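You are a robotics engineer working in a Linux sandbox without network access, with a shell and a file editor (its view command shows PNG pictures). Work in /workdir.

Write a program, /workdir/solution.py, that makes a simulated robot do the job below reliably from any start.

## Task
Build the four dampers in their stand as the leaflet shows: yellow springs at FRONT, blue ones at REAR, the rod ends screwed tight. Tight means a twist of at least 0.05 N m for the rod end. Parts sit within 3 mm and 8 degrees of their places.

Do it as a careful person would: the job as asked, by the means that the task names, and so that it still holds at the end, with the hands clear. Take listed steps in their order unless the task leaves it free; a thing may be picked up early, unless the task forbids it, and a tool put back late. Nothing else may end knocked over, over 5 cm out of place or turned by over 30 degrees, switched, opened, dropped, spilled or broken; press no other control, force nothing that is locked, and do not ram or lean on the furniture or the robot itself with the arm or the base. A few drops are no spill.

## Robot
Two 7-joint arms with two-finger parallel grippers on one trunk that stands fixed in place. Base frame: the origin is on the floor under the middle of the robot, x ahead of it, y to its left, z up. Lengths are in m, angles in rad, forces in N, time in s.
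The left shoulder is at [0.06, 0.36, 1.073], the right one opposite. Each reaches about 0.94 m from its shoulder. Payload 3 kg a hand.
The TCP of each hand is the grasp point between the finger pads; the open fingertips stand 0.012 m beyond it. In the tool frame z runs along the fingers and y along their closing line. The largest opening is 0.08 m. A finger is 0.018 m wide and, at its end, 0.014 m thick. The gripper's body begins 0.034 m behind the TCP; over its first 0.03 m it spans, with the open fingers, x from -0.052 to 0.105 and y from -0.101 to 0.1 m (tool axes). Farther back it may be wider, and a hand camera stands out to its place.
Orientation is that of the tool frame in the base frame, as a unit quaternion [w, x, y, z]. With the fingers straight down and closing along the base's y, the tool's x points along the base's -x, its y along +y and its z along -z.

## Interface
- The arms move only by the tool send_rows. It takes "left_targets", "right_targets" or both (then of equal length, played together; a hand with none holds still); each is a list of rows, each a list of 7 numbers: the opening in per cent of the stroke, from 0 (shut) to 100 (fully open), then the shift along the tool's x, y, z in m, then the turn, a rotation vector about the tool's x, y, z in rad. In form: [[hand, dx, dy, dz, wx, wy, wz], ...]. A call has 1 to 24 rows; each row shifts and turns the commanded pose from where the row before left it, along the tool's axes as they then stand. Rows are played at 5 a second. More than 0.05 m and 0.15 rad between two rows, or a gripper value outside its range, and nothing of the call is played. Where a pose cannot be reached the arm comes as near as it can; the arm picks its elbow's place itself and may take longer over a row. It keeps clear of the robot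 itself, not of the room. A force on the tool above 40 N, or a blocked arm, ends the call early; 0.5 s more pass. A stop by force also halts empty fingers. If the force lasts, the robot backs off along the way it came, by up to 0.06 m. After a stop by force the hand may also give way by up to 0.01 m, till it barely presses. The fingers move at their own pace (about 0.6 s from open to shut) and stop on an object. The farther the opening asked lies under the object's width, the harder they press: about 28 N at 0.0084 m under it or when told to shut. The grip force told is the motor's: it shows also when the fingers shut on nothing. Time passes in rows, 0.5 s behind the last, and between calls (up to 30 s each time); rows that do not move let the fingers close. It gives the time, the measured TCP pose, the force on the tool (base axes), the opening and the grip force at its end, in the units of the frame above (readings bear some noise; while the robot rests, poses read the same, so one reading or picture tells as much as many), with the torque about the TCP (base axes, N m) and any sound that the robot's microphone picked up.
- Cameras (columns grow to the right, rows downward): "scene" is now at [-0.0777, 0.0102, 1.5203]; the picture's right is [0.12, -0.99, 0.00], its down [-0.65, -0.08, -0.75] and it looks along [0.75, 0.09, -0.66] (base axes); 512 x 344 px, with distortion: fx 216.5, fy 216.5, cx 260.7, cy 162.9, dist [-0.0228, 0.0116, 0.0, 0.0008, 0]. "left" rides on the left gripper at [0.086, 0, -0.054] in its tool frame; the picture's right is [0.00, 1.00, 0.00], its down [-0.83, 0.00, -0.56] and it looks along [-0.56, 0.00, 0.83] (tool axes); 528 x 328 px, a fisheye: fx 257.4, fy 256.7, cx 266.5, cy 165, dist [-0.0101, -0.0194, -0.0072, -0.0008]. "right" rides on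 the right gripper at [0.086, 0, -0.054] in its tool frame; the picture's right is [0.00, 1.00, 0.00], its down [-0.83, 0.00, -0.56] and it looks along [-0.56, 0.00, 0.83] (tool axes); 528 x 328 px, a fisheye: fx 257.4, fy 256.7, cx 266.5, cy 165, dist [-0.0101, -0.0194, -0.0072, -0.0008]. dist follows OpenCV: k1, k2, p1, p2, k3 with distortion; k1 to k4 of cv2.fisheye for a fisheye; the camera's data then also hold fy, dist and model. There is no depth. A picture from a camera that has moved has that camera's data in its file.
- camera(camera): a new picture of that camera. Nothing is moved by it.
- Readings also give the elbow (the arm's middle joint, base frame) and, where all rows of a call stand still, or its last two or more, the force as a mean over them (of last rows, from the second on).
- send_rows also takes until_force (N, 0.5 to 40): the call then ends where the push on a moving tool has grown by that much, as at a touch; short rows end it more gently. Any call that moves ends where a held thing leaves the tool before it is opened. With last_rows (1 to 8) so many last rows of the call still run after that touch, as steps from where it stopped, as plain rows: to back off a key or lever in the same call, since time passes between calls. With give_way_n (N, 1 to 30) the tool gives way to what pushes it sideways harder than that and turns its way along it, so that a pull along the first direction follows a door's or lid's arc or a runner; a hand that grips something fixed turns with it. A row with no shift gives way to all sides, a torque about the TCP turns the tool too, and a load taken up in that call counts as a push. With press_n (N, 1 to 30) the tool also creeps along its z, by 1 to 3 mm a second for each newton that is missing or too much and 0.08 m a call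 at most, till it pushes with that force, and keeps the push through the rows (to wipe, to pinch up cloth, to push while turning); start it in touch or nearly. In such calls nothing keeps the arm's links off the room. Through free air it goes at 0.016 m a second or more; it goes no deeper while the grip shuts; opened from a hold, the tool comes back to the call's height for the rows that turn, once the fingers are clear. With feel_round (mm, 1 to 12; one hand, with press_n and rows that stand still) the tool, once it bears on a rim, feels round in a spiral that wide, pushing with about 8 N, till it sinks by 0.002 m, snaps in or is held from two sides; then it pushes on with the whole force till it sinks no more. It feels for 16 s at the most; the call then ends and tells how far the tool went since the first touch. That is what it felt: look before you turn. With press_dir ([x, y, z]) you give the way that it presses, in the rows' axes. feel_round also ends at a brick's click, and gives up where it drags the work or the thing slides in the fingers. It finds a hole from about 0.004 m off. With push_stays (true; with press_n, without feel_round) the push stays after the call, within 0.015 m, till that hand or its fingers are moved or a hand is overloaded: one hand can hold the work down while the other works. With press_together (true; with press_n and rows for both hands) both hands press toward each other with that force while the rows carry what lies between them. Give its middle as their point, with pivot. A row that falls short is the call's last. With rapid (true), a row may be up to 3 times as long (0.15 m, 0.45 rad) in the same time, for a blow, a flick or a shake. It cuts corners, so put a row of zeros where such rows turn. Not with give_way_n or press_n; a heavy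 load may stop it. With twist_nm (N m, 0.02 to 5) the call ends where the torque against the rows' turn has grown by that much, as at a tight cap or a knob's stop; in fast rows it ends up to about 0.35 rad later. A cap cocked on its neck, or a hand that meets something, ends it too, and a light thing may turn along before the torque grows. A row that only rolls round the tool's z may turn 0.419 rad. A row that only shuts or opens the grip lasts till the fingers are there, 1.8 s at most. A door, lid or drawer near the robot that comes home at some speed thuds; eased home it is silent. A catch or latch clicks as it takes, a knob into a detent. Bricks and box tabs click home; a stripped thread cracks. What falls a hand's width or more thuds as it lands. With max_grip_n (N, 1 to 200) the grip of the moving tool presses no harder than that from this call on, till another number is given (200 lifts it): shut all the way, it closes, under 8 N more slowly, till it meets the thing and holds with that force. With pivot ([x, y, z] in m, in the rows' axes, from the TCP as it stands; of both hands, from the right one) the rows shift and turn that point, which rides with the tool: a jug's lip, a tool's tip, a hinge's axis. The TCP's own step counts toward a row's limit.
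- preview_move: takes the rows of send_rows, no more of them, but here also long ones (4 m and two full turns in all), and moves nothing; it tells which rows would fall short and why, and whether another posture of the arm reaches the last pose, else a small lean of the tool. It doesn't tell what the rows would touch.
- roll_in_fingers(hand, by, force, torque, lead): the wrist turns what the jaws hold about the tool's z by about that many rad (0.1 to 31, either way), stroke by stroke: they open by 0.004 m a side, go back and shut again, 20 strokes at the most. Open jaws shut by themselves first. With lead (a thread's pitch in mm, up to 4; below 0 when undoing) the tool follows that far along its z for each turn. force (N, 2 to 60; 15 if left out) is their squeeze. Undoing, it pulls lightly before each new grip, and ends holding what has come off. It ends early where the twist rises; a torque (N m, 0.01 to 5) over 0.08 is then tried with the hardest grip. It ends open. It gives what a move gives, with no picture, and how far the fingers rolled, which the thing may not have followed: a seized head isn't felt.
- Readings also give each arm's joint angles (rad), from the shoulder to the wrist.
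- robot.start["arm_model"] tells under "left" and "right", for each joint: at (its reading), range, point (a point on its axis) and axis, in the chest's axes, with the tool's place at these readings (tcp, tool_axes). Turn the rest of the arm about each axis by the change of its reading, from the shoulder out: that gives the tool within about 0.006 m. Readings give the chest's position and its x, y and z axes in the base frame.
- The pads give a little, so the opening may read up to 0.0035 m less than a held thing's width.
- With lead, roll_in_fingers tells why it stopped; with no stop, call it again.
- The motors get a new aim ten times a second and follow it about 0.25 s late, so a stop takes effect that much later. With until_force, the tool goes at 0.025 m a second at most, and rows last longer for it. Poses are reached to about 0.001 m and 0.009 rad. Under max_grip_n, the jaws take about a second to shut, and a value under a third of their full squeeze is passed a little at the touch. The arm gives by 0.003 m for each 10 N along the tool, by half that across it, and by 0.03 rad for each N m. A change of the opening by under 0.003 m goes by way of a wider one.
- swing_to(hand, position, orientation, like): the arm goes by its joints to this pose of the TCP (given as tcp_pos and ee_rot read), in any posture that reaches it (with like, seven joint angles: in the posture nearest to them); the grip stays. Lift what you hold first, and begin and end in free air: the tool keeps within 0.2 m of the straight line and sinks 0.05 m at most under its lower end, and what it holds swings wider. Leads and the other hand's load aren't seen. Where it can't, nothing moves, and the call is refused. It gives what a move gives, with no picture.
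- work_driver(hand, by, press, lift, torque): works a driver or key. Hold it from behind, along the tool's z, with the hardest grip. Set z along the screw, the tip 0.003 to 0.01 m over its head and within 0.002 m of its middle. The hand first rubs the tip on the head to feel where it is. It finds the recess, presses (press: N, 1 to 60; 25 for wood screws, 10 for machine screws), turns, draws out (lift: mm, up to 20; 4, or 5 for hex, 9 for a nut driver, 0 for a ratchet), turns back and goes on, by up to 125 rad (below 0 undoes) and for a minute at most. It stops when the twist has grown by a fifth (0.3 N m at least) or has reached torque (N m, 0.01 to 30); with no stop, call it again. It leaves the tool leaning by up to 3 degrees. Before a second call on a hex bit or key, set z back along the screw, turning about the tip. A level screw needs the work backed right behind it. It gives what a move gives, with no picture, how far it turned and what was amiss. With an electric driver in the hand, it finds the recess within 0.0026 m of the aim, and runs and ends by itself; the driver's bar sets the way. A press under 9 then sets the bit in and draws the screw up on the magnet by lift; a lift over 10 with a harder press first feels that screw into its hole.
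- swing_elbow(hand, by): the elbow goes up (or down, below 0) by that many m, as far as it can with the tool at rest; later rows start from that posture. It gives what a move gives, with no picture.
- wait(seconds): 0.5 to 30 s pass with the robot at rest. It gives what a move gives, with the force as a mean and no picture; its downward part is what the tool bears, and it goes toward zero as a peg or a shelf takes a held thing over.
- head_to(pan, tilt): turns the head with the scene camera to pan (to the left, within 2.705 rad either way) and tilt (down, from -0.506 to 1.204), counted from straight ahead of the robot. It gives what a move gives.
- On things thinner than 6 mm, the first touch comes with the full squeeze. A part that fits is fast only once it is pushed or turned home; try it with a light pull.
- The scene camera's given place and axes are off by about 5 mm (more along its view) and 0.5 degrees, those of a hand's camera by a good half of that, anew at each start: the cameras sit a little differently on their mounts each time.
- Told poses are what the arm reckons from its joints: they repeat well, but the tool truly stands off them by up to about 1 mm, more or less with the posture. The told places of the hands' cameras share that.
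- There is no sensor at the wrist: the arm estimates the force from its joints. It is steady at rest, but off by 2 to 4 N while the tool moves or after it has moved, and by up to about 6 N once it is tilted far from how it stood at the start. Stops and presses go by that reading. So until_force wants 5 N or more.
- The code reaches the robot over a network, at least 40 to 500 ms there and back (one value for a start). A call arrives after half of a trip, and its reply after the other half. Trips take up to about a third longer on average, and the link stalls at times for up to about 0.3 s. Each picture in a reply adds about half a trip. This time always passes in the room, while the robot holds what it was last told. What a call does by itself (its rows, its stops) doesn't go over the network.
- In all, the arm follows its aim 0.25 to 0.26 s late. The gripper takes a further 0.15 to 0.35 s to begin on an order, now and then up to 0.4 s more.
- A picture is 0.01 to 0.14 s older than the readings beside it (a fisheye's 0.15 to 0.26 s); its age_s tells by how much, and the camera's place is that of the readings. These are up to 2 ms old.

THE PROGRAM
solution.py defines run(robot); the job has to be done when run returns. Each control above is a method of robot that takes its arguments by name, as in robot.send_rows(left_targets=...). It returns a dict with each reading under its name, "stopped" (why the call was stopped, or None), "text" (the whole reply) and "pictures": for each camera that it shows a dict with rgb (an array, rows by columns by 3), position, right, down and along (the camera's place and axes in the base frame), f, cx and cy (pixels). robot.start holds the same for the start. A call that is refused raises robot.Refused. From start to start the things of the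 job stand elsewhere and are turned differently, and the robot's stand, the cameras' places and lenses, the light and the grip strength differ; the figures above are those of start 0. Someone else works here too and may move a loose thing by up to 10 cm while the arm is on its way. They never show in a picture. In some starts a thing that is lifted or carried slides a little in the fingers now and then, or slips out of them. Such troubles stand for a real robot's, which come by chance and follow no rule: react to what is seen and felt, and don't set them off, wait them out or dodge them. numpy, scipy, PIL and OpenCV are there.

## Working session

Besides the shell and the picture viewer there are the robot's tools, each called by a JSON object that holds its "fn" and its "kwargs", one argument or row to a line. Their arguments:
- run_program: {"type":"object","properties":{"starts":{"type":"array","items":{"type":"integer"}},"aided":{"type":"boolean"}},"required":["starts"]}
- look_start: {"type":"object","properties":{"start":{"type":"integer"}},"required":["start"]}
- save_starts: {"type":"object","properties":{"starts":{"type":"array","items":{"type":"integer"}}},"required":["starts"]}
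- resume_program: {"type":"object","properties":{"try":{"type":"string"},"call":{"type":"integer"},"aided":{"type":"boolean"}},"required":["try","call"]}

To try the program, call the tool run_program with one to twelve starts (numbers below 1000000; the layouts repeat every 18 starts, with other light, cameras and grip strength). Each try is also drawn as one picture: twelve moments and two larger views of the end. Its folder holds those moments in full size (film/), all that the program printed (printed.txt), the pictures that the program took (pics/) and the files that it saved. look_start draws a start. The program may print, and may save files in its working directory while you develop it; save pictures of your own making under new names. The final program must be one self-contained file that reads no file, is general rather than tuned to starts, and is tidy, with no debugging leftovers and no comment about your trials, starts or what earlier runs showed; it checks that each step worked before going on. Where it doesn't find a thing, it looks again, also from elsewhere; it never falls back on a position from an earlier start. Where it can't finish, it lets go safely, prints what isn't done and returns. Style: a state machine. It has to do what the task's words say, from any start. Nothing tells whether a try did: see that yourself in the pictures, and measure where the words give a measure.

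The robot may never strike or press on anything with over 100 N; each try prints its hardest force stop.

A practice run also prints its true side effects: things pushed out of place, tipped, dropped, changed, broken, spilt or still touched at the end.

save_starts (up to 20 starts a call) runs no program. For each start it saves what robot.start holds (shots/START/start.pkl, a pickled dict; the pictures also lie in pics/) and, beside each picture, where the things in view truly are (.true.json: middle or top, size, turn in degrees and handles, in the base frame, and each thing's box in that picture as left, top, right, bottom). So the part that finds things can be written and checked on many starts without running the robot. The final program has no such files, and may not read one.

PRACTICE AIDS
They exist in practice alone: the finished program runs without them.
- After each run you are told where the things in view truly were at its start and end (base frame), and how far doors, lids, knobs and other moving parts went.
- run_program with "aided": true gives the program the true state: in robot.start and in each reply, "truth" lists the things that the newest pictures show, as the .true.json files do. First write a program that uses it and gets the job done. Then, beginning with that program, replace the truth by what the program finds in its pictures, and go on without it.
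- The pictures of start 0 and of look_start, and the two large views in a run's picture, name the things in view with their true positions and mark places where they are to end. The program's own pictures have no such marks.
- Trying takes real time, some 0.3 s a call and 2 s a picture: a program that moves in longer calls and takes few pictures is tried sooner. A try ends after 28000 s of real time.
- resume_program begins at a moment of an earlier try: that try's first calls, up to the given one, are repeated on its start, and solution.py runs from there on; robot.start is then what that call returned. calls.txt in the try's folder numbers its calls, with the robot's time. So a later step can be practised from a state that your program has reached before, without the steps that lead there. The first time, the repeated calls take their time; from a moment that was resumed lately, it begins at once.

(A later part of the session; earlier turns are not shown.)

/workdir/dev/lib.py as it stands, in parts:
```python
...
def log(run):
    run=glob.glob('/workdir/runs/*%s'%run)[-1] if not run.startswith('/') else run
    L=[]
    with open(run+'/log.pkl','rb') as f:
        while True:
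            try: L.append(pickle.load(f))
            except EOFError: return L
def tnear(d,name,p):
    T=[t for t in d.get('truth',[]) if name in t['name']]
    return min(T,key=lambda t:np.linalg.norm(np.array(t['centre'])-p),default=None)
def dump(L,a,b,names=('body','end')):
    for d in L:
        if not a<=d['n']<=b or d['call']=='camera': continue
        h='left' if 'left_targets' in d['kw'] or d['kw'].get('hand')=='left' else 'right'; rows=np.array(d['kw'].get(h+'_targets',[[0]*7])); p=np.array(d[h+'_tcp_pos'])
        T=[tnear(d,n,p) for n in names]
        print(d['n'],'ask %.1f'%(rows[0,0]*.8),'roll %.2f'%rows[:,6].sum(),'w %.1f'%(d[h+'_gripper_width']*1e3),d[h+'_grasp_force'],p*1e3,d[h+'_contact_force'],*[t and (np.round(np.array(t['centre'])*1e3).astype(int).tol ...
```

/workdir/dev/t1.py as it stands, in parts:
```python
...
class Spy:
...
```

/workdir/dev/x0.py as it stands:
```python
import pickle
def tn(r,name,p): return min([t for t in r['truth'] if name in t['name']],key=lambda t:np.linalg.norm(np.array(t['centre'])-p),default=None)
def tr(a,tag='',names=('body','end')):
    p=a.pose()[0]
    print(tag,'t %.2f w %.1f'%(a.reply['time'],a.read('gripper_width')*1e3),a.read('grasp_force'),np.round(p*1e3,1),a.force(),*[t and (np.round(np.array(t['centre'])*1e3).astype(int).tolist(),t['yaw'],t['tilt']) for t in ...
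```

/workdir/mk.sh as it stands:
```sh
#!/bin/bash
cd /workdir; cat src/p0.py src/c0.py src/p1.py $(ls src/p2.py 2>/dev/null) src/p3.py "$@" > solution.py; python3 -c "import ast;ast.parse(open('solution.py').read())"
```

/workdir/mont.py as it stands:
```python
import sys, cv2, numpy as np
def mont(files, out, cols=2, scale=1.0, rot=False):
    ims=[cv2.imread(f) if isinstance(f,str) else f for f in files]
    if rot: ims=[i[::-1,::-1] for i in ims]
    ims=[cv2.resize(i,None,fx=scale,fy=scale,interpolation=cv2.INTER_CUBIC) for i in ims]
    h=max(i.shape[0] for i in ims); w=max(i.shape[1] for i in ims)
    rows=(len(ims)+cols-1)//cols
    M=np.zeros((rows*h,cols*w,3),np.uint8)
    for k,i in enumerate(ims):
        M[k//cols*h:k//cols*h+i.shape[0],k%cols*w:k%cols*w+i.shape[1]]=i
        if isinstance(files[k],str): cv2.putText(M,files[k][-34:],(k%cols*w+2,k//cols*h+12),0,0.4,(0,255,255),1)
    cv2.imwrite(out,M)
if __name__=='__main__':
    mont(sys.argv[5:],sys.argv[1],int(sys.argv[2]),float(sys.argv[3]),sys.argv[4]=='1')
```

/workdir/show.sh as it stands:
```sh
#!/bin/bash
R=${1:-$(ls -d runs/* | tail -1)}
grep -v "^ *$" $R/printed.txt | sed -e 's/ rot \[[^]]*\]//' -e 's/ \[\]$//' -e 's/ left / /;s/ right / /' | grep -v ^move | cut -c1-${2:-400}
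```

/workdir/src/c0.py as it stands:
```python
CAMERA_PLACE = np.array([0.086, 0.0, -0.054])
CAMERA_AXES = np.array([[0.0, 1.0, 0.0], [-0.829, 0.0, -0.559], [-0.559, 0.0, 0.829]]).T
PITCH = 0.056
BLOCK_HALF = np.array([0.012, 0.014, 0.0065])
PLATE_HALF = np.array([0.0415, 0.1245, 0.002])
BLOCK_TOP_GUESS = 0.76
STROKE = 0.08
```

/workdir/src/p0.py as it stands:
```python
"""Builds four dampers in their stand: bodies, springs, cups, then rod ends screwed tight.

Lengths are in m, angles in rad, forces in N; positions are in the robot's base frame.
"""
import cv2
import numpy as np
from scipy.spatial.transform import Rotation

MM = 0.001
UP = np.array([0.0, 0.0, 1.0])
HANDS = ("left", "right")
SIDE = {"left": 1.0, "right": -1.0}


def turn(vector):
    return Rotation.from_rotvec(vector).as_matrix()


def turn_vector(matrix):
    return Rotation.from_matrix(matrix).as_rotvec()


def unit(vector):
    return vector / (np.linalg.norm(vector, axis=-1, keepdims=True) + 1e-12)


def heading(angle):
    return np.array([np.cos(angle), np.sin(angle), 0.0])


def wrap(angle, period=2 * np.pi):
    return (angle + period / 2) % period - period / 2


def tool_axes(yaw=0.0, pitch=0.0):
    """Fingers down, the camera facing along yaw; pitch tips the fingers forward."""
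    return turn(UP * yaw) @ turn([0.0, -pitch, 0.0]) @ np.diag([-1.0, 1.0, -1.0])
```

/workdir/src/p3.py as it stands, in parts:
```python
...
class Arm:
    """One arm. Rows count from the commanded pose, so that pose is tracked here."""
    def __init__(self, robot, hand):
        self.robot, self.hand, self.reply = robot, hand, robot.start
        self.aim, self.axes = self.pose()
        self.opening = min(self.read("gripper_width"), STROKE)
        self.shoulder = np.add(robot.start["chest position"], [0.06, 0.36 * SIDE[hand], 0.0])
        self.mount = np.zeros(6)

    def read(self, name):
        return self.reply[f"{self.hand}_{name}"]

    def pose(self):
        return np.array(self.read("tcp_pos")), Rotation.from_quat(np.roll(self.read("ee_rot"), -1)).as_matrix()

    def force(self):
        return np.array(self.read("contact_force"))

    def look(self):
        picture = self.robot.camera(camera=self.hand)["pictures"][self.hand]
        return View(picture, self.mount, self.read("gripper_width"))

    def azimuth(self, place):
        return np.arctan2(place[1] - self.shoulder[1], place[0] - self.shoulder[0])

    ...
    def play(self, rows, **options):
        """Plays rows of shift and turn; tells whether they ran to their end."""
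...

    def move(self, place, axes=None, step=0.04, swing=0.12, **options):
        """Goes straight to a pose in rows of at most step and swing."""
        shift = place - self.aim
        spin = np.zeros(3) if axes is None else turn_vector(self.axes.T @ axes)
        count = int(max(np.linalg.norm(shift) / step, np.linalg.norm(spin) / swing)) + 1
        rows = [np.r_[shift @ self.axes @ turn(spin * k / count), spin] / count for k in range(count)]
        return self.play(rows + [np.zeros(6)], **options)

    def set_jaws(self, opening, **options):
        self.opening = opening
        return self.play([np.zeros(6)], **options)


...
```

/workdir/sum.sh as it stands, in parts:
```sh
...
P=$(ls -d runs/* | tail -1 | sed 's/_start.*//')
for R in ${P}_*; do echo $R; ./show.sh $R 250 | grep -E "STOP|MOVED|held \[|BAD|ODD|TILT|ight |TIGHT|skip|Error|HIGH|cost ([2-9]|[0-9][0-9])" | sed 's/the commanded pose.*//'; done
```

View /workdir/tmp/a.png

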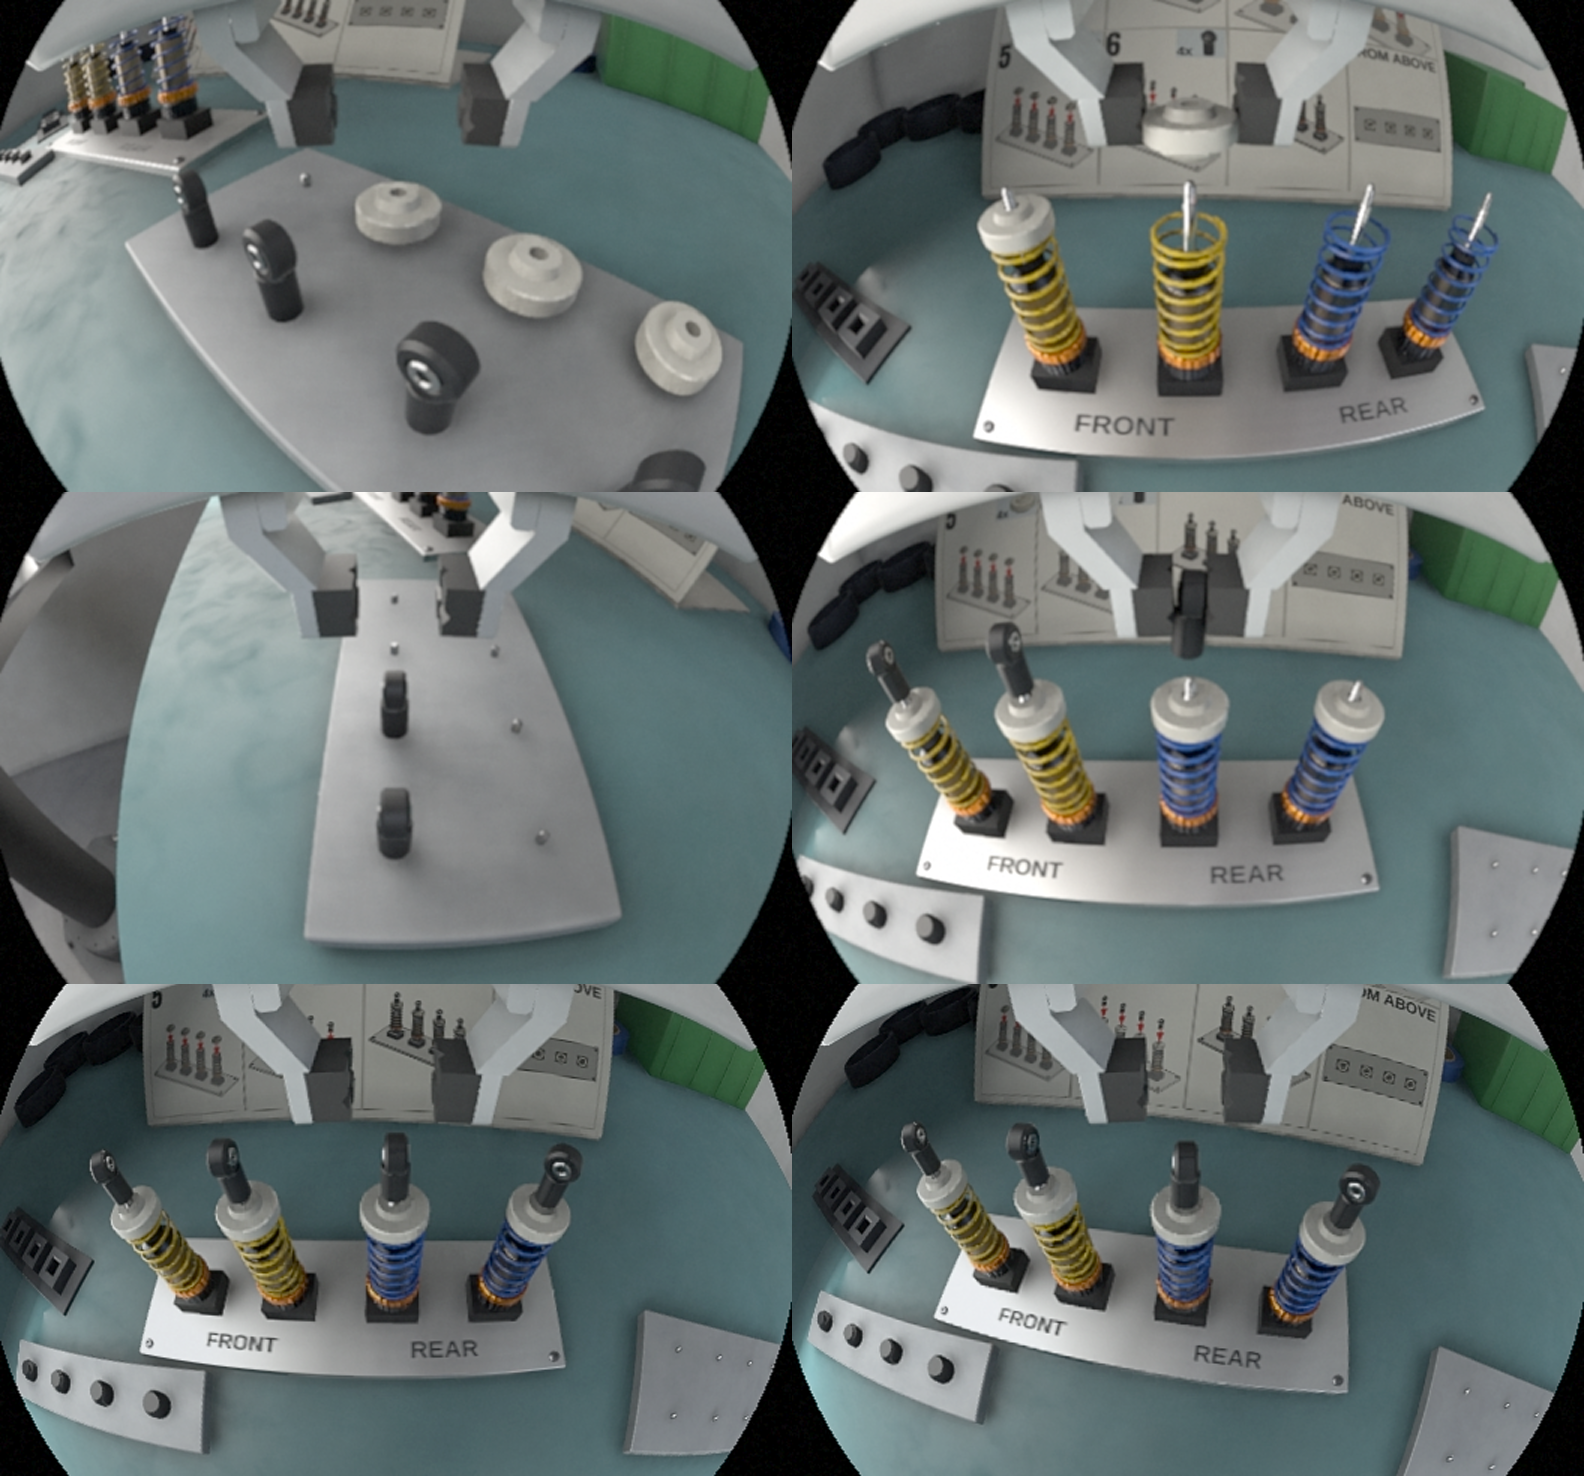

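```bash
cd /workdir && for r in 022_start1 022_start2 024_start1 024_start2; do echo $r; ./show.sh runs/$r 330 | grep -E -B1 "STOP|MOVED|held \[|BAD" | sed 's/the commanded pose.*//' | grep -v "^--" | grep -v "screw"; done; for r in 023_start{3,4,5,6,7,8} 024_start7; do echo $r $(grep "^stand" runs/$r/printed.txt | cut -c1-44); python3 - <<E
exec(open('dev/lib.py').read())
L=log('$r'); n=[d['n'] for d in L if d['tag']=='screw 3'][0]-1
print(n,[(t['name'][-4:],t['centre'],t['tilt']) for t in L[n-1]['truth'] if t['tilt']>2 or t['name']=='rod end' and abs(t['centre'][2]-0.856)>0.0015])
E
done
```

```text
022_start1
spring 1 cost 0.0 y1 0.07 y2 0.00 pt 0.0 [0.734 0.309 0.752] call 103
   STOP 115 insert spring 1 stopped in row 16 (left hand): the force on the tool changed by as much as was asked; 
   held [([0, 0, 15], 1, 0.0236), ([1, 0, 35], 1, 0.0226), ([1, 0, 35], 1, 0.0226), ([1, 0, 35], 1, 0.0226), ([1, 0, 34], 1, 0.0226), ([1, 0, 34], 1, 0.0226)] 13.5 dF [1.  0.6 0.1]
spring 3 cost 0.5 y1 0.07 y2 -0.17 pt 0.2 [0.656 0.202 0.752] call 137
   STOP 144 carry spring 3 stopped in row 5 (left hand): the held thing the tool; 
   STOP 149 insert spring 3 stopped in row 12 (left hand): the force on the tool changed by as much as was asked; 
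   held [([3, 1, 16], 0, 0.0236), ([10, -2, 46], 0, 0.0), ([31, -3, 149], 0, 0.0), ([46, 110, 119], 0, 0.0), ([38, 110, 86], 0, 0.0), ([32, 110, 49], 0, 0.0)] 0.1 dF [0.8 1.4 2.5]
   placed [ -1.2 111.9  -0. ] 0 BAD
spring 2 cost 0.2 y1 0.07 y2 0.00 pt 0.1 [0.708 0.273 0.752] call 154
   STOP 166 insert spring 2 stopped in row 20 (left hand): the force on the tool changed by as much as was asked; 
cup 1 cost 0.6 y1 -0.03 y2 0.00 pt 0.3 [ 0.824  -0.196   0.7515] call 189
   held [([3, 0, 10], 2, 0.0239), ([3, 0, 10], 2, 0.0239), ([2, 0, 10], 2, 0.0239), ([2, 0, 10], 2, 0.0239), ([2, 0, 9], 2, 0.0239), ([3, 0, 10], 2, 0.0239)] 20.6 dF [ 0.7 -0.2 -3.4]
   placed [-0.7 -0.8 -0.4] 5 BAD
   held ([2, 0, 10], 0, 0.0239) 20.4 dF [-2.9 -1.5  0.3]
   placed [ -0.    0.2 -11.4] 0 BAD
end 2 cost 0.6 y1 -1.26 y2 0.00 pt 0.1 [ 0.809 -0.293  0.752] call 274
   held [([1, 0, 9], 4, 0.0087), ([1, 0, 9], 3, 0.0087), ([1, 0, 8], 3, 0.0087), ([1, 0, 9], 1, 0.009), ([1, 0, 9], 1, 0.009), ([1, 0, 9], 1, 0.009)] 21.9 dF [0.3 1.7 1.2]
end 3 cost 0.4 y1 -1.26 y2 0.00 pt 0.0 [ 0.822 -0.335  0.752] call 291
   held [([0, 0, 8], 3, 0.0087), ([0, 0, 8], 3, 0.0087), ([1, 0, 7], 3, 0.0087), ([0, 0, 8], 3, 0.0087), ([0, 0, 8], 3, 0.0087), ([0, 0, 8], 3, 0.0087)] 20.7 dF [-1.8  0.7  0.1]
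022_start2
spring 0 cost 0.1 y1 -0.40 y2 0.00 pt 0.0 [0.69  0.318 0.752] call 120
   held [([-1, 0, 15], 0, 0.0235), ([0, -1, 15], 0, 0.0235), ([0, 0, 15], 0, 0.0235), ([1, 0, 15], 0, 0.0235), ([0, 0, 15], 0, 0.0235), ([0, 0, 15], 0, 0.0235)] 13.7 dF [ 0.  -1.  -0.2]
spring 3 cost 0.5 y1 -0.05 y2 -0.17 pt 0.2 [0.703 0.276 0.752] call 137
   STOP 146 carry spring 3 stopped in row 10 (left hand): the held thing the tool; 
   STOP 149 insert spring 3 stopped in row 12 (left hand): the force on the tool changed by as much as was asked; 
   held [([3, 0, 16], 0, 0.0235), ([2, -1, 16], 0, 0.0235), ([3, 0, 15], 0, 0.0235), ([5, 10, 126], 0, 0.0), ([38, 106, 86], 0, 0.0), ([32, 108, 51], 0, 0.0)] 0.0 dF [-0.8 -0.8  0.8]
   placed [ -0.9 112.    0.7] 0 BAD
cup 0 cost 1.1 y1 -0.44 y2 0.52 pt 0.4 [ 0.66   -0.11    0.7515] call 172
   held [([3, 0, 10], 0, 0.024), ([4, 0, 10], 0, 0.024), ([4, 0, 10], 0, 0.024), ([4, 0, 11], 0, 0.024), ([4, 0, 10], 0, 0.024), ([5, 0, 10], 0, 0.024)] 20.0 dF [ 0.2 -1.  -1.5]
   held ([0, 0, 7], 1, 0.024) 20.9 dF [ 0.3 -0.2 -2.1]
   placed [  0.4  -0.9 -10.3] 0 BAD
end 3 cost 0.4 y1 -1.31 y2 -0.00 pt 0.0 [ 0.653 -0.249  0.752] call 291
   held [([-1, 0, 8], 2, 0.0087), ([-1, 0, 8], 2, 0.0087), ([0, 0, 8], 1, 0.0088), ([0, 0, 8], 0, 0.0088), ([0, 0, 8], 0, 0.0088), ([-1, 0, 8], 0, 0.0088)] 19.1 dF [-2.3  0.1 -0.5]
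024_start1
body 0 cost 0.3 y1 0.38 y2 0.53 pt 0.0 [0.82   0.19   0.7445] call 110
   STOP 117 carry body 0 stopped in row 5 (left hand): the held thing the tool; 
   held [([0, 0, 17], 0, 0.017), ([1, 1, 47], 0, 0.0096), ([1, 1, 137], 0, 0.0096), ([28, -48, 133], 0, 0.0096), ([28, -48, 41], 0, 0.0096), ([28, -48, 19], 0, 0.0096)] 0.2 dF [-1.1  0.7  0.6]
   placed [  0.1 -56.1  -0.6] 0 BAD
spring 1 cost 0.0 y1 0.07 y2 0.00 pt 0.0 [0.734 0.309 0.752] call 127
   STOP 136 carry spring 1 stopped in row 1 (left hand): the held thing the tool; 
   held [([0, 0, 15], 1, 0.0232), ([0, 0, 15], 1, 0.0232), ([28, -33, 152], 0, 0.0174), ([28, -32, 152], 0, 0.0174), ([108, 139, 116], 0, 0.0174), ([108, 140, 42], 0, 0.018)] 1.6 dF [ 0.4 -0.6  1.9]
   placed [-109.   139.9  -26.1] 0 BAD
   held ([0, 0, 16], 0, 0.0232) 20.7 dF [ 0.1 -0.2 -1.3]
   placed [  0.1  -0.1 -18.1] 0 BAD
cup 0 cost 1.1 y1 -0.38 y2 0.53 pt 0.4 [ 0.837  -0.238   0.7515] call 196
   held [([5, -1, 9], 0, 0.0242), ([5, 0, 9], 0, 0.0242), ([4, 0, 9], 0, 0.0239), ([4, 0, 9], 0, 0.0239), ([4, 0, 9], 0, 0.0239), ([3, 0, 9], 0, 0.0239)] 20.5 dF [ 2.3  0.3 -1.9]
   placed [  0.6   0.1 -18.2] 0 BAD
   held ([2, 0, 9], 1, 0.0239) 21.2 dF [ 0.  -1.  -0.1]
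   placed [ 0.4 -0.9 -9.2] 0 BAD
   held ([4, 0, 9], 0, 0.0087) 24.3 dF [ 1.6  2.4 -0.6]
   placed [  0.6   0.1 -22.2] 0 BAD
tight 3 call 335 41.9 15.0 0.0133 [ 0.765 -0.049  0.852] 0
024_start2
body 1 cost 0.5 y1 0.02 y2 -0.35 pt 0.2 [0.864  0.286  0.7445] call 72
   STOP 79 carry body 1 stopped in row 5 (left hand): the held thing the tool; 
   held [([3, 0, 18], 1, 0.0168), ([10, 2, 48], 0, 0.0099), ([28, 3, 134], 0, 0.0099), ([9, -52, 134], 0, 0.0099), ([-10, -52, 45], 0, 0.0099), ([-14, -52, 23], 0, 0.0099)] 0.1 dF [ 1.3 -0.2  0.6]
   placed [ -0.1 -55.1  -0.5] 0 BAD
   held ([-1, -1, 14], 0, 0.0235) 21.3 dF [0.4 0.2 0.2]
   placed [  0.9  -0.1 -18. ] 0 BAD
   held ([3, 0, 10], 0, 0.0241) 19.6 dF [-0.7  0.7 -1.6]
   placed [  1.2  -0.9 -18.1] 0 BAD
   held ([3, 0, 8], 1, 0.0088) 19.2 dF [0.2 0.3 0. ]
   placed [  0.2   0.1 -22.1] 0 BAD
end 3 cost 0.4 y1 -1.31 y2 -0.00 pt 0.0 [ 0.653 -0.249  0.752] call 306
   held [([-1, 0, 8], 4, 0.0088), ([-1, 0, 7], 4, 0.0088), ([-1, 0, 8], 4, 0.0088), ([-1, 1, 8], 4, 0.0088), ([0, 0, 8], 3, 0.0088), ([-1, 0, 8], 5, 0.0088)] 23.5 dF [0.2 1.3 0.8]
tight 2 call 370 40.7 7.7 0.0119 [0.765 0.006 0.852] 1
tight 0 call 491 41.1 8.9 0.0126 [0.765 0.118 0.852] 1
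023_start3 stand left [764.1 34.9 760.4 -2.2] [ 0.8 stand right [765. 34.4 760.5 0.8] [ 1.4
308 []
023_start4 stand left [763.9 34.3 760.4 1.3] [ 1.8 stand right [764.6 35.3 760.6 -2.1] [-0.7
308 []
023_start5 stand left [7.654e+02 3.510e+01 7.605e+02 7. stand right [765.2 34.1 760.6 0.8] [ 1.8
308 []
023_start6 stand left [765.7 35. 760.4 3.6] [-0.3 stand right [764.9 34.8 760.7 2.5] [ 2.3
308 [('body', [0.756, -0.049, 0.799], 12), ('ring', [0.753, -0.049, 0.805], 12), (' cup', [0.747, -0.049, 0.833], 12), (' end', [0.843, -0.044, 0.746], 85)]
023_start7 stand left [765.7 35.2 760.5 1.5] [-1.2 - stand right [764.4 35.9 760.5 1. ] [ 0.3
308 [(' end', [0.943, -0.195, 0.746], 85)]
023_start8 stand left [765.9 34.8 760.5 -1.5] [-0.4 stand right [7.648e+02 3.440e+01 7.606e+02 3
308 []
024_start7 stand left [765.7 35.2 760.5 2. ] [-1.1 - stand right [7.644e+02 3.580e+01 7.605e+02 4
362 [(' end', [0.649, 0.103, 0.745], 90)]
```

```bash
cd /workdir && python3 - <<'E'
import re
s=open('src/p3.py').read()
s=s.replace('''        self.mount = np.zeros(6)
''','''        self.mount = np.zeros(6)
''')
old=s[s.index('    def move('):s.index('    def set_jaws')]
new='''    def yaw_of(self, place, axes):
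        """The yaw of these tool axes, counted within the wrist's range."""
        middle = self.azimuth(place) - WRIST_MIDDLE * SIDE[self.hand]
        return middle + wrap(np.arctan2(-axes[0, 1], axes[1, 1]) - middle)

    def rows_to(self, place, axes, step, swing):
        """Rows that go straight to a pose, rolling the way that the wrist allows."""
        shift = place - self.aim
        yaw = self.yaw_of(place, axes) - self.yaw_of(self.aim, self.axes)
        spin = turn_vector((turn(UP * yaw) @ self.axes).T @ axes)
        count = int(max(np.linalg.norm(shift) / step, np.linalg.norm(spin + yaw * self.axes[2]) / swing)) + 1
        way = [turn(UP * yaw * share) @ self.axes @ turn(spin * share) for share in np.linspace(0, 1, count + 1)]
        return [np.r_[shift @ now / count, turn_vector(now.T @ then)] for now, then in zip(way, way[1:])]

    def move(self, place, axes=None, step=0.04, swing=0.12, **options):
        rows = self.rows_to(place, self.axes if axes is None else axes, step, swing)
        return self.play(rows + [np.zeros(6)], **options)

'''
open('src/p3.py','w').write(s.replace(old,new))
open('src/c0.py','a').write('WRIST_MIDDLE = 0.785\n')
E
sed -n '/^class Spy/,/^        return f/p' dev/t1.py > dev/spy.py; sed -i '1i import pickle' dev/spy.py
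cat > dev/x2.py <<'E'
def run(robot):
    robot=Spy(robot); A={h:Arm(robot,h) for h in HANDS}
    def park(a): a.move(np.array([0.5,0.45*SIDE[a.hand],1.0]),tool_axes(0,0.1))
    ASK=0.011
    for k in (3,2,1,0):
        h='right' if k==3 else 'left'; a=A[h]; robot.tag='screw %d'%k
        if k==2: park(A['right'])
        top=np.array([0.765,0.0347+(1.5-k)*PITCH,0.869]); Y0=a.azimuth(top)+np.pi/2; total=0; a.opening=0.022; tight=False
        a.move(top+UP*0.06,tool_axes(0)); a.move(top+UP*0.025); a.look(); a.play([np.zeros(6)]); n0=robot.n
        t=tn(a.reply,'end',top)
        if t is None or np.linalg.norm(t['centre']-top)>0.02 or t['tilt']>5: print('skip',k); a.move(top+UP*0.06); continue
        eye=np.radians(t['yaw']); o=[]
        for stroke in range(22):
            y=Y0-(Y0-eye+0.01)%np.pi+0.01; a.move(top-UP*min(total*0.0007/2/np.pi,0.004),tool_axes(y),step=0.008); a.set_jaws(ASK)
            w0=a.read('gripper_width')
            if not ASK-0.0009<w0<ASK+0.0008: print('   ODD',robot.n,a.read('gripper_width'),a.read('grasp_force'),a.force())
            while y>Y0-np.pi-0.25 and not tight:
                d=min(0.15 if a.read('grasp_force')>2.5 else 1.15,y-(Y0-np.pi-0.3)); a.play([[0,0,0,0,0,d/4]]*4); y-=d; total+=d
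                tight=a.read('grasp_force')>7 or a.read('gripper_width')>0.0131
            if tight:
                tr(a,'tight %d call %d %d total %.1f'%(k,n0,robot.n,total))
                for j in range(10):
                    a.play([[0,0,0,0,0,-0.075]]*2)
                    if a.read('grasp_force')<0.5: break
            a.play([[0,0,0,0,0,-0.1]]*3); e=tn(a.reply,'end',top); o.append((round(w0*1e4),*np.round((e['centre']-top)[:2]*1e3).astype(int).tolist())); a.set_jaws(0.02)
            t=tn(a.reply,'body',top)
            if t['tilt']>3: print('   TILT',robot.n,t['tilt']); break
            if tight: break
            total-=0.3; eye=y+0.3; a.play([[0,0,0,0,0,-np.pi/8]]*8)
        else: tr(a,'NOT TIGHT')
        print(' '.join('%d:%d,%d'%x for x in o))
        a.move(top+UP*0.025,step=0.008); a.move(top+UP*0.06)
    park(A['left'])
    print(' '*3000)
E
./mk.sh dev/spy.py dev/x0.py dev/x2.py
```

```text
(no output)
```

{"fn": "resume_program", "kwargs": {
  "try": "023_start3",
  "call": 308,
  "aided": true
}}

```text
start 3: the program ran to its end; ended at 1025 s after 397 calls; force stops 0; side effects: none; picture: runs/026_start3/film.png
truly, at the start (base frame, m): damper body middle [0.811, 0.395, 0.793], turned -107.0 degrees; damper spring middle [0.684, 0.266, 0.778], turned -86.0 degrees; spring cup middle [0.72, -0.173, 0.758], turned -108.0 degrees; damper body middle [0.798, 0.353, 0.793], turned -107.0 degrees; damper spring middle [0.69, 0.178, 0.778], turned -86.0 degrees; spring cup middle [0.707, -0.215, 0.758], turned -108.0 degrees; damper body middle [0.785, 0.311, 0.793], turned -107.0 degrees; damper spring middle [0.693, 0.134, 0.778], turned -86.0 degrees; spring cup middle [0.693, -0.257, 0.758], turned -108.0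 degrees; damper body middle [0.771, 0.269, 0.793], turned -107.0 degrees; damper spring middle [0.687, 0.222, 0.778], turned -86.0 degrees; spring cup middle [0.679, -0.298, 0.758], turned -108.0 degrees; rod end middle [0.679, -0.159, 0.765], turned -108.0 degrees; rod end middle [0.665, -0.201, 0.765], turned -108.0 degrees; rod end middle [0.651, -0.243, 0.765], turned -108.0 degrees; rod end middle [0.637, -0.284, 0.765], turned -108.0 degrees
truly, at the end (base frame, m): damper body middle [0.765, -0.049, 0.797], turned -92.0 degrees; damper spring middle [0.765, 0.063, 0.804], turned -47.0 degrees; spring cup middle [0.765, 0.118, 0.832], turned -94.0 degrees; damper body middle [0.765, 0.063, 0.797], turned -86.0 degrees; damper spring middle [0.765, 0.118, 0.804], turned -46.0 degrees; spring cup middle [0.765, 0.063, 0.832], turned -126.0 degrees; damper body middle [0.765, 0.119, 0.797], turned -85.0 degrees; damper spring middle [0.765, -0.049, 0.804], turned -112.0 degrees; spring cup middle [0.765, 0.007, 0.832], turned -128.0 degrees; damper body middle [0.765, 0.007, 0.797], turned -89.0 degrees; damper spring middle [0.766, 0.007, 0.804], turned -89.0 degrees; spring cup middle [0.765, -0.049, 0.832], turned -122.0 degrees; rod end middle [0.765, 0.119, 0.855], turned 158.0 degrees; rod end middle [0.765, 0.063, 0.852], turned 163.0 degrees; rod end middle [0.765, 0.007, 0.852], turned 160.0 degrees; rod end middle [0.765, -0.049, 0.852], turned 149.0 degrees
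```

```bash
cd /workdir && ./show.sh
```

```text
tight 3 call 4 104 total 39.1 t 597.50 w 13.5 6.1 [765.1 -49.3 865. ] [-0.3 -0.3  0. ] ([765, -49, 798], -97.0, 0) ([765, -49, 852], 144.0, 0) 
   STOP 109 screw 3 stopped in row 2 (right hand): the held thing the tool; the commanded pose is now the measured one
106:0,0 106:-1,0 106:0,0 106:0,0 106:0,0 106:0,0 106:0,0 106:0,0 106:0,0 106:0,0 106:0,0 106:0,0 106:0,0
   ODD 143 0.0127 0.1 [ 1.1 -0.1 -1.2]
   ODD 159 0.0127 0.0 [ 1.1 -1.3 -0.6]
   STOP 165 screw 2 stopped in row 3 (left hand): the held thing the tool; the commanded pose is now the measured one
   ODD 193 0.0125 0.2 [ 1.5  0.  -1.3]
   ODD 217 0.0127 0.1 [ 1.1 -0.1 -0.8]
   ODD 225 0.0127 0.1 [ 0.3 -0.9  0.7]
tight 2 call 119 228 total 39.0 t 782.20 w 13.5 6.2 [764.9   6.8 865.8] [ 3.  -0.3  0.2] ([765, 7, 798], -98.0, 1) ([765, 8, 852], 151.0, 1) 
   STOP 233 screw 2 stopped in row 2 (left hand): the held thing the tool; the commanded pose is now the measured one
104:0,0 110:0,0 110:0,0 127:0,0 108:0,0 127:0,0 106:0,0 106:0,0 106:0,0 125:0,0 106:0,0 106:0,0 127:0,0 127:0,0
   ODD 251 0.0125 0.2 [1.7 0.  0.1]
   ODD 275 0.0125 0.1 [ 0.8 -0.3  1.2]
   ODD 283 0.0129 0.1 [ 0.2 -1.5 -0.6]
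   ODD 315 0.0129 0.1 [1.1 0.3 0.1]
tight 1 call 242 342 total 39.0 t 947.80 w 13.3 6.2 [764.7  63.  865.5] [ 0.9 -0.2  0.5] ([765, 63, 798], -97.0, 1) ([765, 64, 852], 152.0, 1) 
   STOP 347 screw 1 stopped in row 2 (left hand): the held thing the tool; the commanded pose is now the measured one
112:0,0 125:0,0 106:0,0 106:0,0 125:0,0 129:0,0 108:0,0 106:0,0 108:0,0 129:0,0 106:0,0 106:0,0 106:1,0
   ODD 381 0.0125 0.2 [ 0.7  0.7 -0.5]
tight 0 call 355 382 total 9.7 t 1004.60 w 13.7 7.8 [765.  118.9 867.5] [0.8 0.  0.3] ([765, 119, 798], -95.0, 0) ([765, 119, 855], 56.0, 0) 
112:0,0 106:0,0 106:0,0 125:0,1
```

```bash
cd /workdir && python3 - <<'E'
exec(open('dev/lib.py').read())
L=log('026_start3')
dump(L,138,147,('end',));dump(L,156,167,('end',)); dump(L,378,386,('end',))
for n in (135,143,151,159,381):
    d=L[n-1]; R=Rotation.from_quat(np.roll(d['left_ee_rot'],-1)).as_matrix(); print(n,np.degrees(np.arctan2(-R[0,1],R[1,1])),tnear(d,'end',d['left_tcp_pos'])['yaw'],d['time']-L[n-2]['time'])
print(L[142]['text'][:600])
E
```

```text
138 ask 11.0 roll 1.14 w 11.2 0.9 [765.1   6.4 868.8] [0.4, 0.3, -0.2] ([766, 7, 855], -112.0, 1) 
139 ask 11.0 roll -0.30 w 10.8 0.0 [765.3   7.1 868.2] [0.8, 0.2, -1.2] ([765, 7, 855], -112.0, 0) 
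140 ask 20.0 roll 0.00 w 19.8 0.1 [765.3   7.  868.4] [0.9, 0.3, -1.3] ([765, 7, 855], -112.0, 0) 
141 ask 20.0 roll -3.14 w 19.8 0.1 [765.1   6.5 868.9] [0.7, -0.1, -1.6] ([765, 7, 855], -112.0, 0) 
142 ask 20.0 roll -0.00 w 19.8 0.1 [765.4   6.8 867.9] [1.4, 0.0, -0.9] ([765, 7, 855], -112.0, 0) 
143 ask 11.0 roll 0.00 w 12.7 0.1 [765.4   6.8 868. ] [1.1, -0.1, -1.2] ([765, 7, 855], -112.0, 0) 
144 ask 11.0 roll 1.15 w 11.2 1.1 [765.    6.2 868. ] [0.7, -1.3, 0.7] ([765, 7, 855], -161.0, 0) 
145 ask 11.0 roll 1.15 w 11.2 0.9 [765.3   6.9 868. ] [1.5, -0.2, 0.6] ([765, 8, 855], 133.0, 1) 
146 ask 11.0 roll 1.14 w 11.2 1.0 [765.    6.7 867.9] [0.4, -1.1, 1.9] ([766, 8, 855], 68.0, 1) 
147 ask 11.0 roll -0.30 w 10.8 0.2 [765.5   7.  868.2] [0.7, -0.2, -0.5] ([765, 7, 855], 68.0, 0) 
156 ask 20.0 roll 0.00 w 19.8 0.0 [765.1   7.2 868. ] [1.1, -1.4, 0.9] ([765, 7, 855], -112.0, 0) 
157 ask 20.0 roll -3.14 w 19.8 0.2 [764.6   6.5 867.5] [0.7, -1.3, -1.0] ([765, 7, 855], -112.0, 0) 
158 ask 20.0 roll -0.01 w 19.8 0.0 [764.5   6.9 866.9] [1.1, -1.4, -0.5] ([765, 7, 855], -112.0, 0) 
159 ask 11.0 roll 0.00 w 12.7 0.0 [764.5   6.9 867. ] [1.1, -1.3, -0.6] ([765, 7, 855], -112.0, 0) 
160 ask 11.0 roll 1.15 w 12.2 3.0 [765.    6.3 867.2] [2.1, 0.1, 0.1] ([765, 7, 855], -154.0, 0) 
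161 ask 11.0 roll 0.15 w 12.0 2.8 [765.4   6.8 867.1] [2.8, 0.7, -1.2] ([765, 7, 855], -162.0, 0) 
162 ask 11.0 roll 0.15 w 12.0 2.2 [765.3   6.6 867. ] [1.5, -0.7, 0.0] ([765, 7, 855], -171.0, 0) 
163 ask 11.0 roll 1.15 w 12.0 2.1 [765.    6.8 867.3] [1.0, 1.4, -0.9] ([765, 8, 855], 122.0, 0) 
164 ask 11.0 roll 0.84 w 11.8 2.0 [765.2   6.6 867.2] [0.0, -0.1, 0.5] ([766, 7, 854], 73.0, 0) 
165 ask 11.0 roll -0.30 w 26.0 0.0 [765.4   5.9 867.1] [1.9, -1.0, -0.8] ([765, 7, 854], 73.0, 0) STOP
166 ask 20.0 roll 0.00 w 19.8 0.0 [765.    5.7 867.3] [1.6, -0.6, -0.4] ([765, 7, 854], 73.0, 0) 
167 ask 20.0 roll -3.14 w 19.8 0.0 [765.3   6.2 867.3] [1.1, -0.3, 0.1] ([765, 7, 854], 73.0, 0) 
378 ask 20.0 roll 0.00 w 19.6 0.0 [765.2 118.4 868.6] [1.8, -0.6, 0.6] ([765, 119, 855], 75.0, 0) 
379 ask 20.0 roll -3.14 w 19.6 0.0 [765.3 118.9 868.7] [0.7, -0.2, -0.9] ([765, 119, 855], 75.0, 0) 
380 ask 20.0 roll 0.01 w 19.6 0.0 [765.3 118.6 867.5] [0.5, 0.8, -0.3] ([765, 119, 855], 75.0, 0) 
381 ask 11.0 roll 0.00 w 12.5 0.2 [765.3 118.7 867.5] [0.7, 0.7, -0.5] ([765, 119, 855], 75.0, 0) 
382 ask 11.0 roll 1.15 w 13.7 7.8 [765.  118.9 867.5] [0.8, 0.0, 0.3] ([765, 119, 855], 56.0, 0) 
383 ask 11.0 roll -0.15 w 13.7 8.2 [765.1 118.5 867.6] [-0.3, 1.1, 1.2] ([765, 119, 855], 65.0, 0) 
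384 ask 11.0 roll -0.15 w 13.7 7.8 [765.2 118.9 867.9] [0.1, 0.1, 1.3] ([765, 119, 855], 73.0, 0) 
385 ask 11.0 roll -0.15 w 13.7 7.6 [765.1 118.8 867.7] [0.8, 0.4, 0.0] ([765, 119, 855], 82.0, 0) 
386 ask 11.0 roll -0.15 w 13.7 8.1 [765.1 119.  867.6] [1.3, 0.6, 0.4] ([765, 119, 855], 90.0, 0) 
135 63.185034235991566 68.0 1.1000000000000227
143 63.34238056241466 -112.0 1.1000000000000227
151 63.0873468452129 68.0 1.1000000000000227
159 63.59787695639887 -112.0 1.099999999999909
381 70.78216089406638 75.0 1.1000000000000227
time: 658.9
left_tcp_pos: [0.7654, 0.0068, 0.868]
left_ee_rot: [0.002, -0.525, 0.851, -0.001]
left_contact_force: [1.1, -0.1, -1.2]
left_mean force: [1.25, -0.12, -1.02]
left_torque: [0.01, 0.12, 0.04]
left_gripper_width: 0.0127
left_grasp_force: 0.1
left_joint angles: [0.471, 1.059, -0.012, 0.93, 0.012, 1.148, 1.564]
left_elbow: [0.3421, 0.218, 1.1561]
right_tcp_pos: [0.5017, -0.4507, 0.9991]
right_ee_rot: [0.05, -0.002, 0.999, -0.001]
right_contact_force: [-0.9, 1.6, -0.4]
right_mean force: [-1.07, 1.43, -0.4]
right_torque: [-0.2, -0.06, 0.06]
right_gripper_width: 0.0203
right_grasp_force: 0
```

```bash
cd /workdir && head -3 runs/026_start3/calls.txt | cut -c1-200; grep -n "658.9" runs/026_start3/calls.txt | cut -c1-200; cat > dev/x3.py <<'E'
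def run(robot):
    a=Arm(robot,'left'); a.opening=0.02; tr(a)
    def w(): return '%.1f/%.1f'%(a.read('gripper_width')*1e3,a.read('grasp_force'))
    for mode in range(4):
      print('mode',mode)
      for k in range(14):
        a.opening=0.011; t0=a.reply['time']
        a.play([np.zeros(6)]*(1 if mode in(0,1) else 5),**({'max_grip_n':5} if mode==3 else {})); o=[w()]
        if a.read('gripper_width')>0.012 or k==0:
          o.append('t%.1f'%(a.reply['time']-t0))
          for j in range(3):
            if mode==0: a.reply=robot.wait(seconds=0.5)
            else: a.play([np.zeros(6)])
            o.append(w())
        a.set_jaws(0.02); print(*o,end=' | ')
      print()
    print(' '*3000)
E
./mk.sh dev/spy.py dev/x0.py dev/x3.py
```

```text
1 2.6 s send_rows
2 4.3 s send_rows
3 4.5 s camera
451:451 658.9 s send_rows
658:658 957.4 s send_rows
```

{"fn": "resume_program", "kwargs": {
  "try": "026_start3",
  "call": 450,
  "aided": true
}}

```text
start 3: the program ran to its end; ended at 867 s after 148 calls; force stops 0; side effects: none; picture: runs/027_start3/film.png
truly, at the start (base frame, m): damper body middle [0.811, 0.395, 0.793], turned -107.0 degrees; damper spring middle [0.684, 0.266, 0.778], turned -86.0 degrees; spring cup middle [0.72, -0.173, 0.758], turned -108.0 degrees; damper body middle [0.798, 0.353, 0.793], turned -107.0 degrees; damper spring middle [0.69, 0.178, 0.778], turned -86.0 degrees; spring cup middle [0.707, -0.215, 0.758], turned -108.0 degrees; damper body middle [0.785, 0.311, 0.793], turned -107.0 degrees; damper spring middle [0.693, 0.134, 0.778], turned -86.0 degrees; spring cup middle [0.693, -0.257, 0.758], turned -108.0 degrees; damper body middle [0.771, 0.269, 0.793], turned -107.0 degrees; damper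 spring middle [0.687, 0.222, 0.778], turned -86.0 degrees; spring cup middle [0.679, -0.298, 0.758], turned -108.0 degrees; rod end middle [0.679, -0.159, 0.765], turned -108.0 degrees; rod end middle [0.665, -0.201, 0.765], turned -108.0 degrees; rod end middle [0.651, -0.243, 0.765], turned -108.0 degrees; rod end middle [0.637, -0.284, 0.765], turned -108.0 degrees
truly, at the end (base frame, m): damper body middle [0.765, -0.049, 0.797], turned -92.0 degrees; damper spring middle [0.765, 0.062, 0.804], turned -51.0 degrees; spring cup middle [0.765, 0.118, 0.832], turned -98.0 degrees; damper body middle [0.765, 0.062, 0.797], turned -90.0 degrees; damper spring middle [0.765, 0.118, 0.804], turned -50.0 degrees; spring cup middle [0.765, 0.063, 0.832], turned -130.0 degrees; damper body middle [0.765, 0.118, 0.797], turned -90.0 degrees; damper spring middle [0.765, -0.049, 0.804], turned -112.0 degrees; spring cup middle [0.765, 0.007, 0.832], turned -134.0 degrees; damper body middle [0.765, 0.007, 0.797], turned -95.0 degrees; damper spring middle [0.766, 0.007, 0.804], turned -95.0 degrees; spring cup middle [0.765, -0.049, 0.832], turned -122.0 degrees; rod end middle [0.765, 0.118, 0.856], turned -160.0 degrees; rod end middle [0.765, 0.062, 0.856], turned 180.0 degrees; rod end middle [0.765, 0.007, 0.855], turned -112.0 degrees; rod end middle [0.765, -0.049, 0.852], turned 149.0 degrees
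```

```bash
cd /workdir && ./show.sh "" 900
```

```text
 t 657.80 w 19.8 0.0 [765.4   6.9 868. ] [ 1.4  0.  -0.9] ([765, 7, 797], -95.0, 0) ([765, 7, 855], -112.0, 0) 
mode 0
12.7/0.1 t1.1 10.8/0.0 10.8/0.1 10.8/0.0 | 10.8/0.1 | 12.7/0.0 t1.1 10.8/0.1 10.8/0.1 10.8/0.0 | 12.7/0.0 t1.0 10.8/0.1 10.8/0.0 10.8/0.1 | 10.8/0.3 | 12.7/0.1 t1.1 10.8/0.1 10.8/0.0 10.8/0.0 | 12.7/0.0 t1.1 10.4/0.1 10.4/0.1 10.4/0.1 | 15.6/0.1 t1.8 10.4/0.2 10.4/0.1 10.4/0.1 | 10.4/0.0 | 12.5/0.1 t1.1 10.4/0.1 10.4/0.1 10.4/0.0 | 11.2/0.1 | 10.8/0.0 | 10.8/0.1 | 10.8/0.0 | 
mode 1
10.8/0.0 t1.9 10.8/0.1 10.8/0.0 10.8/0.0 | 12.9/0.0 t1.1 10.8/0.0 10.8/0.0 10.8/0.0 | 10.8/0.1 | 10.8/0.0 | 10.8/0.1 | 10.6/0.0 | 13.1/0.1 t1.9 10.6/0.1 10.6/0.0 10.6/0.0 | 11.2/0.0 | 11.2/0.0 | 11.2/0.0 | 11.4/0.0 | 11.4/0.1 | 11.0/0.0 | 11.4/0.1 | 
mode 2
11.2/0.0 t1.9 11.2/0.0 11.2/0.1 11.2/0.1 | 11.0/0.1 | 11.0/0.0 | 11.0/0.1 | 11.0/0.1 | 11.0/0.1 | 11.0/0.2 | 11.0/0.1 | 11.0/0.1 | 11.0/0.0 | 11.0/0.0 | 11.0/0.1 | 11.0/0.2 | 10.8/0.0 | 
mode 3
10.8/0.1 t2.1 10.8/0.2 10.8/0.0 10.8/0.1 | 11.8/0.1 | 10.8/0.1 | 11.8/0.1 | 10.8/0.1 | 10.6/0.1 | 10.6/0.1 | 10.6/0.0 | 10.6/0.0 | 10.6/0.1 | 10.6/0.1 | 10.8/0.1 | 11.8/0.1 | 10.8/0.1 | 
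```

```bash
cd /workdir && python3 - <<'E'
s=open('src/p3.py').read()
s=s.replace("        return self.play([np.zeros(6)], **options)","        return self.play([np.zeros(6)] * 8, **options)")
open('src/p3.py','w').write(s)
s=open('dev/x2.py').read()
s=s.replace("""        print(' '.join""","""        if tight:
            ye=np.radians(tn(a.reply,'end',top)['yaw']); y=a.azimuth(top)+wrap(ye-a.azimuth(top),np.pi); a.move(top-UP*0.005,tool_axes(y)); tr(a,'  before')
            for tq in (0.05,0.07,0.1):
                a.reply=robot.roll_in_fingers(hand=h,by=1.5,force=12,torque=tq,lead=0.7); a.aim,a.axes=a.pose(); tr(a,'  roll %.2f'%tq); print('     ',[l for l in a.reply['text'].split('\\n') if 'roll' in l]); a.set_jaws(0.02)
                ye=np.radians(tn(a.reply,'end',top)['yaw']); y=a.azimuth(top)+wrap(ye-a.azimuth(top),np.pi); a.move(top-UP*0.005,tool_axes(y))
        print(' '.join""")
open('dev/x2.py','w').write(s)
E
./mk.sh dev/spy.py dev/x0.py dev/x2.py
```

```text
(no output)
```

{"fn": "resume_program", "kwargs": {
  "try": "023_start3",
  "call": 308,
  "aided": true
}}

```text
start 3: the program ran to its end; ended at 1247 s after 396 calls; force stops 0; side effects: none; picture: runs/028_start3/film.png
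truly, at the start (base frame, m): damper body middle [0.811, 0.395, 0.793], turned -107.0 degrees; damper spring middle [0.684, 0.266, 0.778], turned -86.0 degrees; spring cup middle [0.72, -0.173, 0.758], turned -108.0 degrees; damper body middle [0.798, 0.353, 0.793], turned -107.0 degrees; damper spring middle [0.69, 0.178, 0.778], turned -86.0 degrees; spring cup middle [0.707, -0.215, 0.758], turned -108.0 degrees; damper body middle [0.785, 0.311, 0.793], turned -107.0 degrees; damper spring middle [0.693, 0.134, 0.778], turned -86.0 degrees; spring cup middle [0.693, -0.257, 0.758], turned -108.0 degrees; damper body middle [0.771, 0.269, 0.793], turned -107.0 degrees; damper spring middle [0.687, 0.222, 0.778], turned -86.0 degrees; spring cup middle [0.679, -0.298, 0.758], turned -108.0 degrees; rod end middle [0.679, -0.159, 0.765], turned -108.0 degrees; rod end middle [0.665, -0.201, 0.765], turned -108.0 degrees; rod end middle [0.651, -0.243, 0.765], turned -108.0 degrees; rod end middle [0.637, -0.284, 0.765], turned -108.0 degrees
truly, at the end (base frame, m): damper body middle [0.767, -0.06, 0.799], turned -90.0 degrees; damper spring middle [0.765, 0.064, 0.804], turned -51.0 degrees; spring cup middle [0.765, 0.118, 0.832], turned -105.0 degrees; damper body middle [0.765, 0.063, 0.797], turned -95.0 degrees; damper spring middle [0.765, 0.118, 0.804], turned -57.0 degrees; spring cup middle [0.765, 0.063, 0.832], turned -126.0 degrees; damper body middle [0.765, 0.119, 0.797], turned -95.0 degrees; damper spring middle [0.768, -0.063, 0.805], turned -145.0 degrees; spring cup middle [0.765, 0.007, 0.832], turned -117.0 degrees; damper body middle [0.765, 0.007, 0.797], turned -95.0 degrees; damper spring middle [0.764, 0.007, 0.804], turned -78.0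 degrees; spring cup middle [0.769, -0.07, 0.833], turned -143.0 degrees; rod end middle [0.765, 0.119, 0.852], turned 141.0 degrees; rod end middle [0.765, 0.063, 0.852], turned 120.0 degrees; rod end middle [0.765, 0.007, 0.852], turned 120.0 degrees; rod end middle [0.771, -0.075, 0.855], turned -57.0 degrees
```

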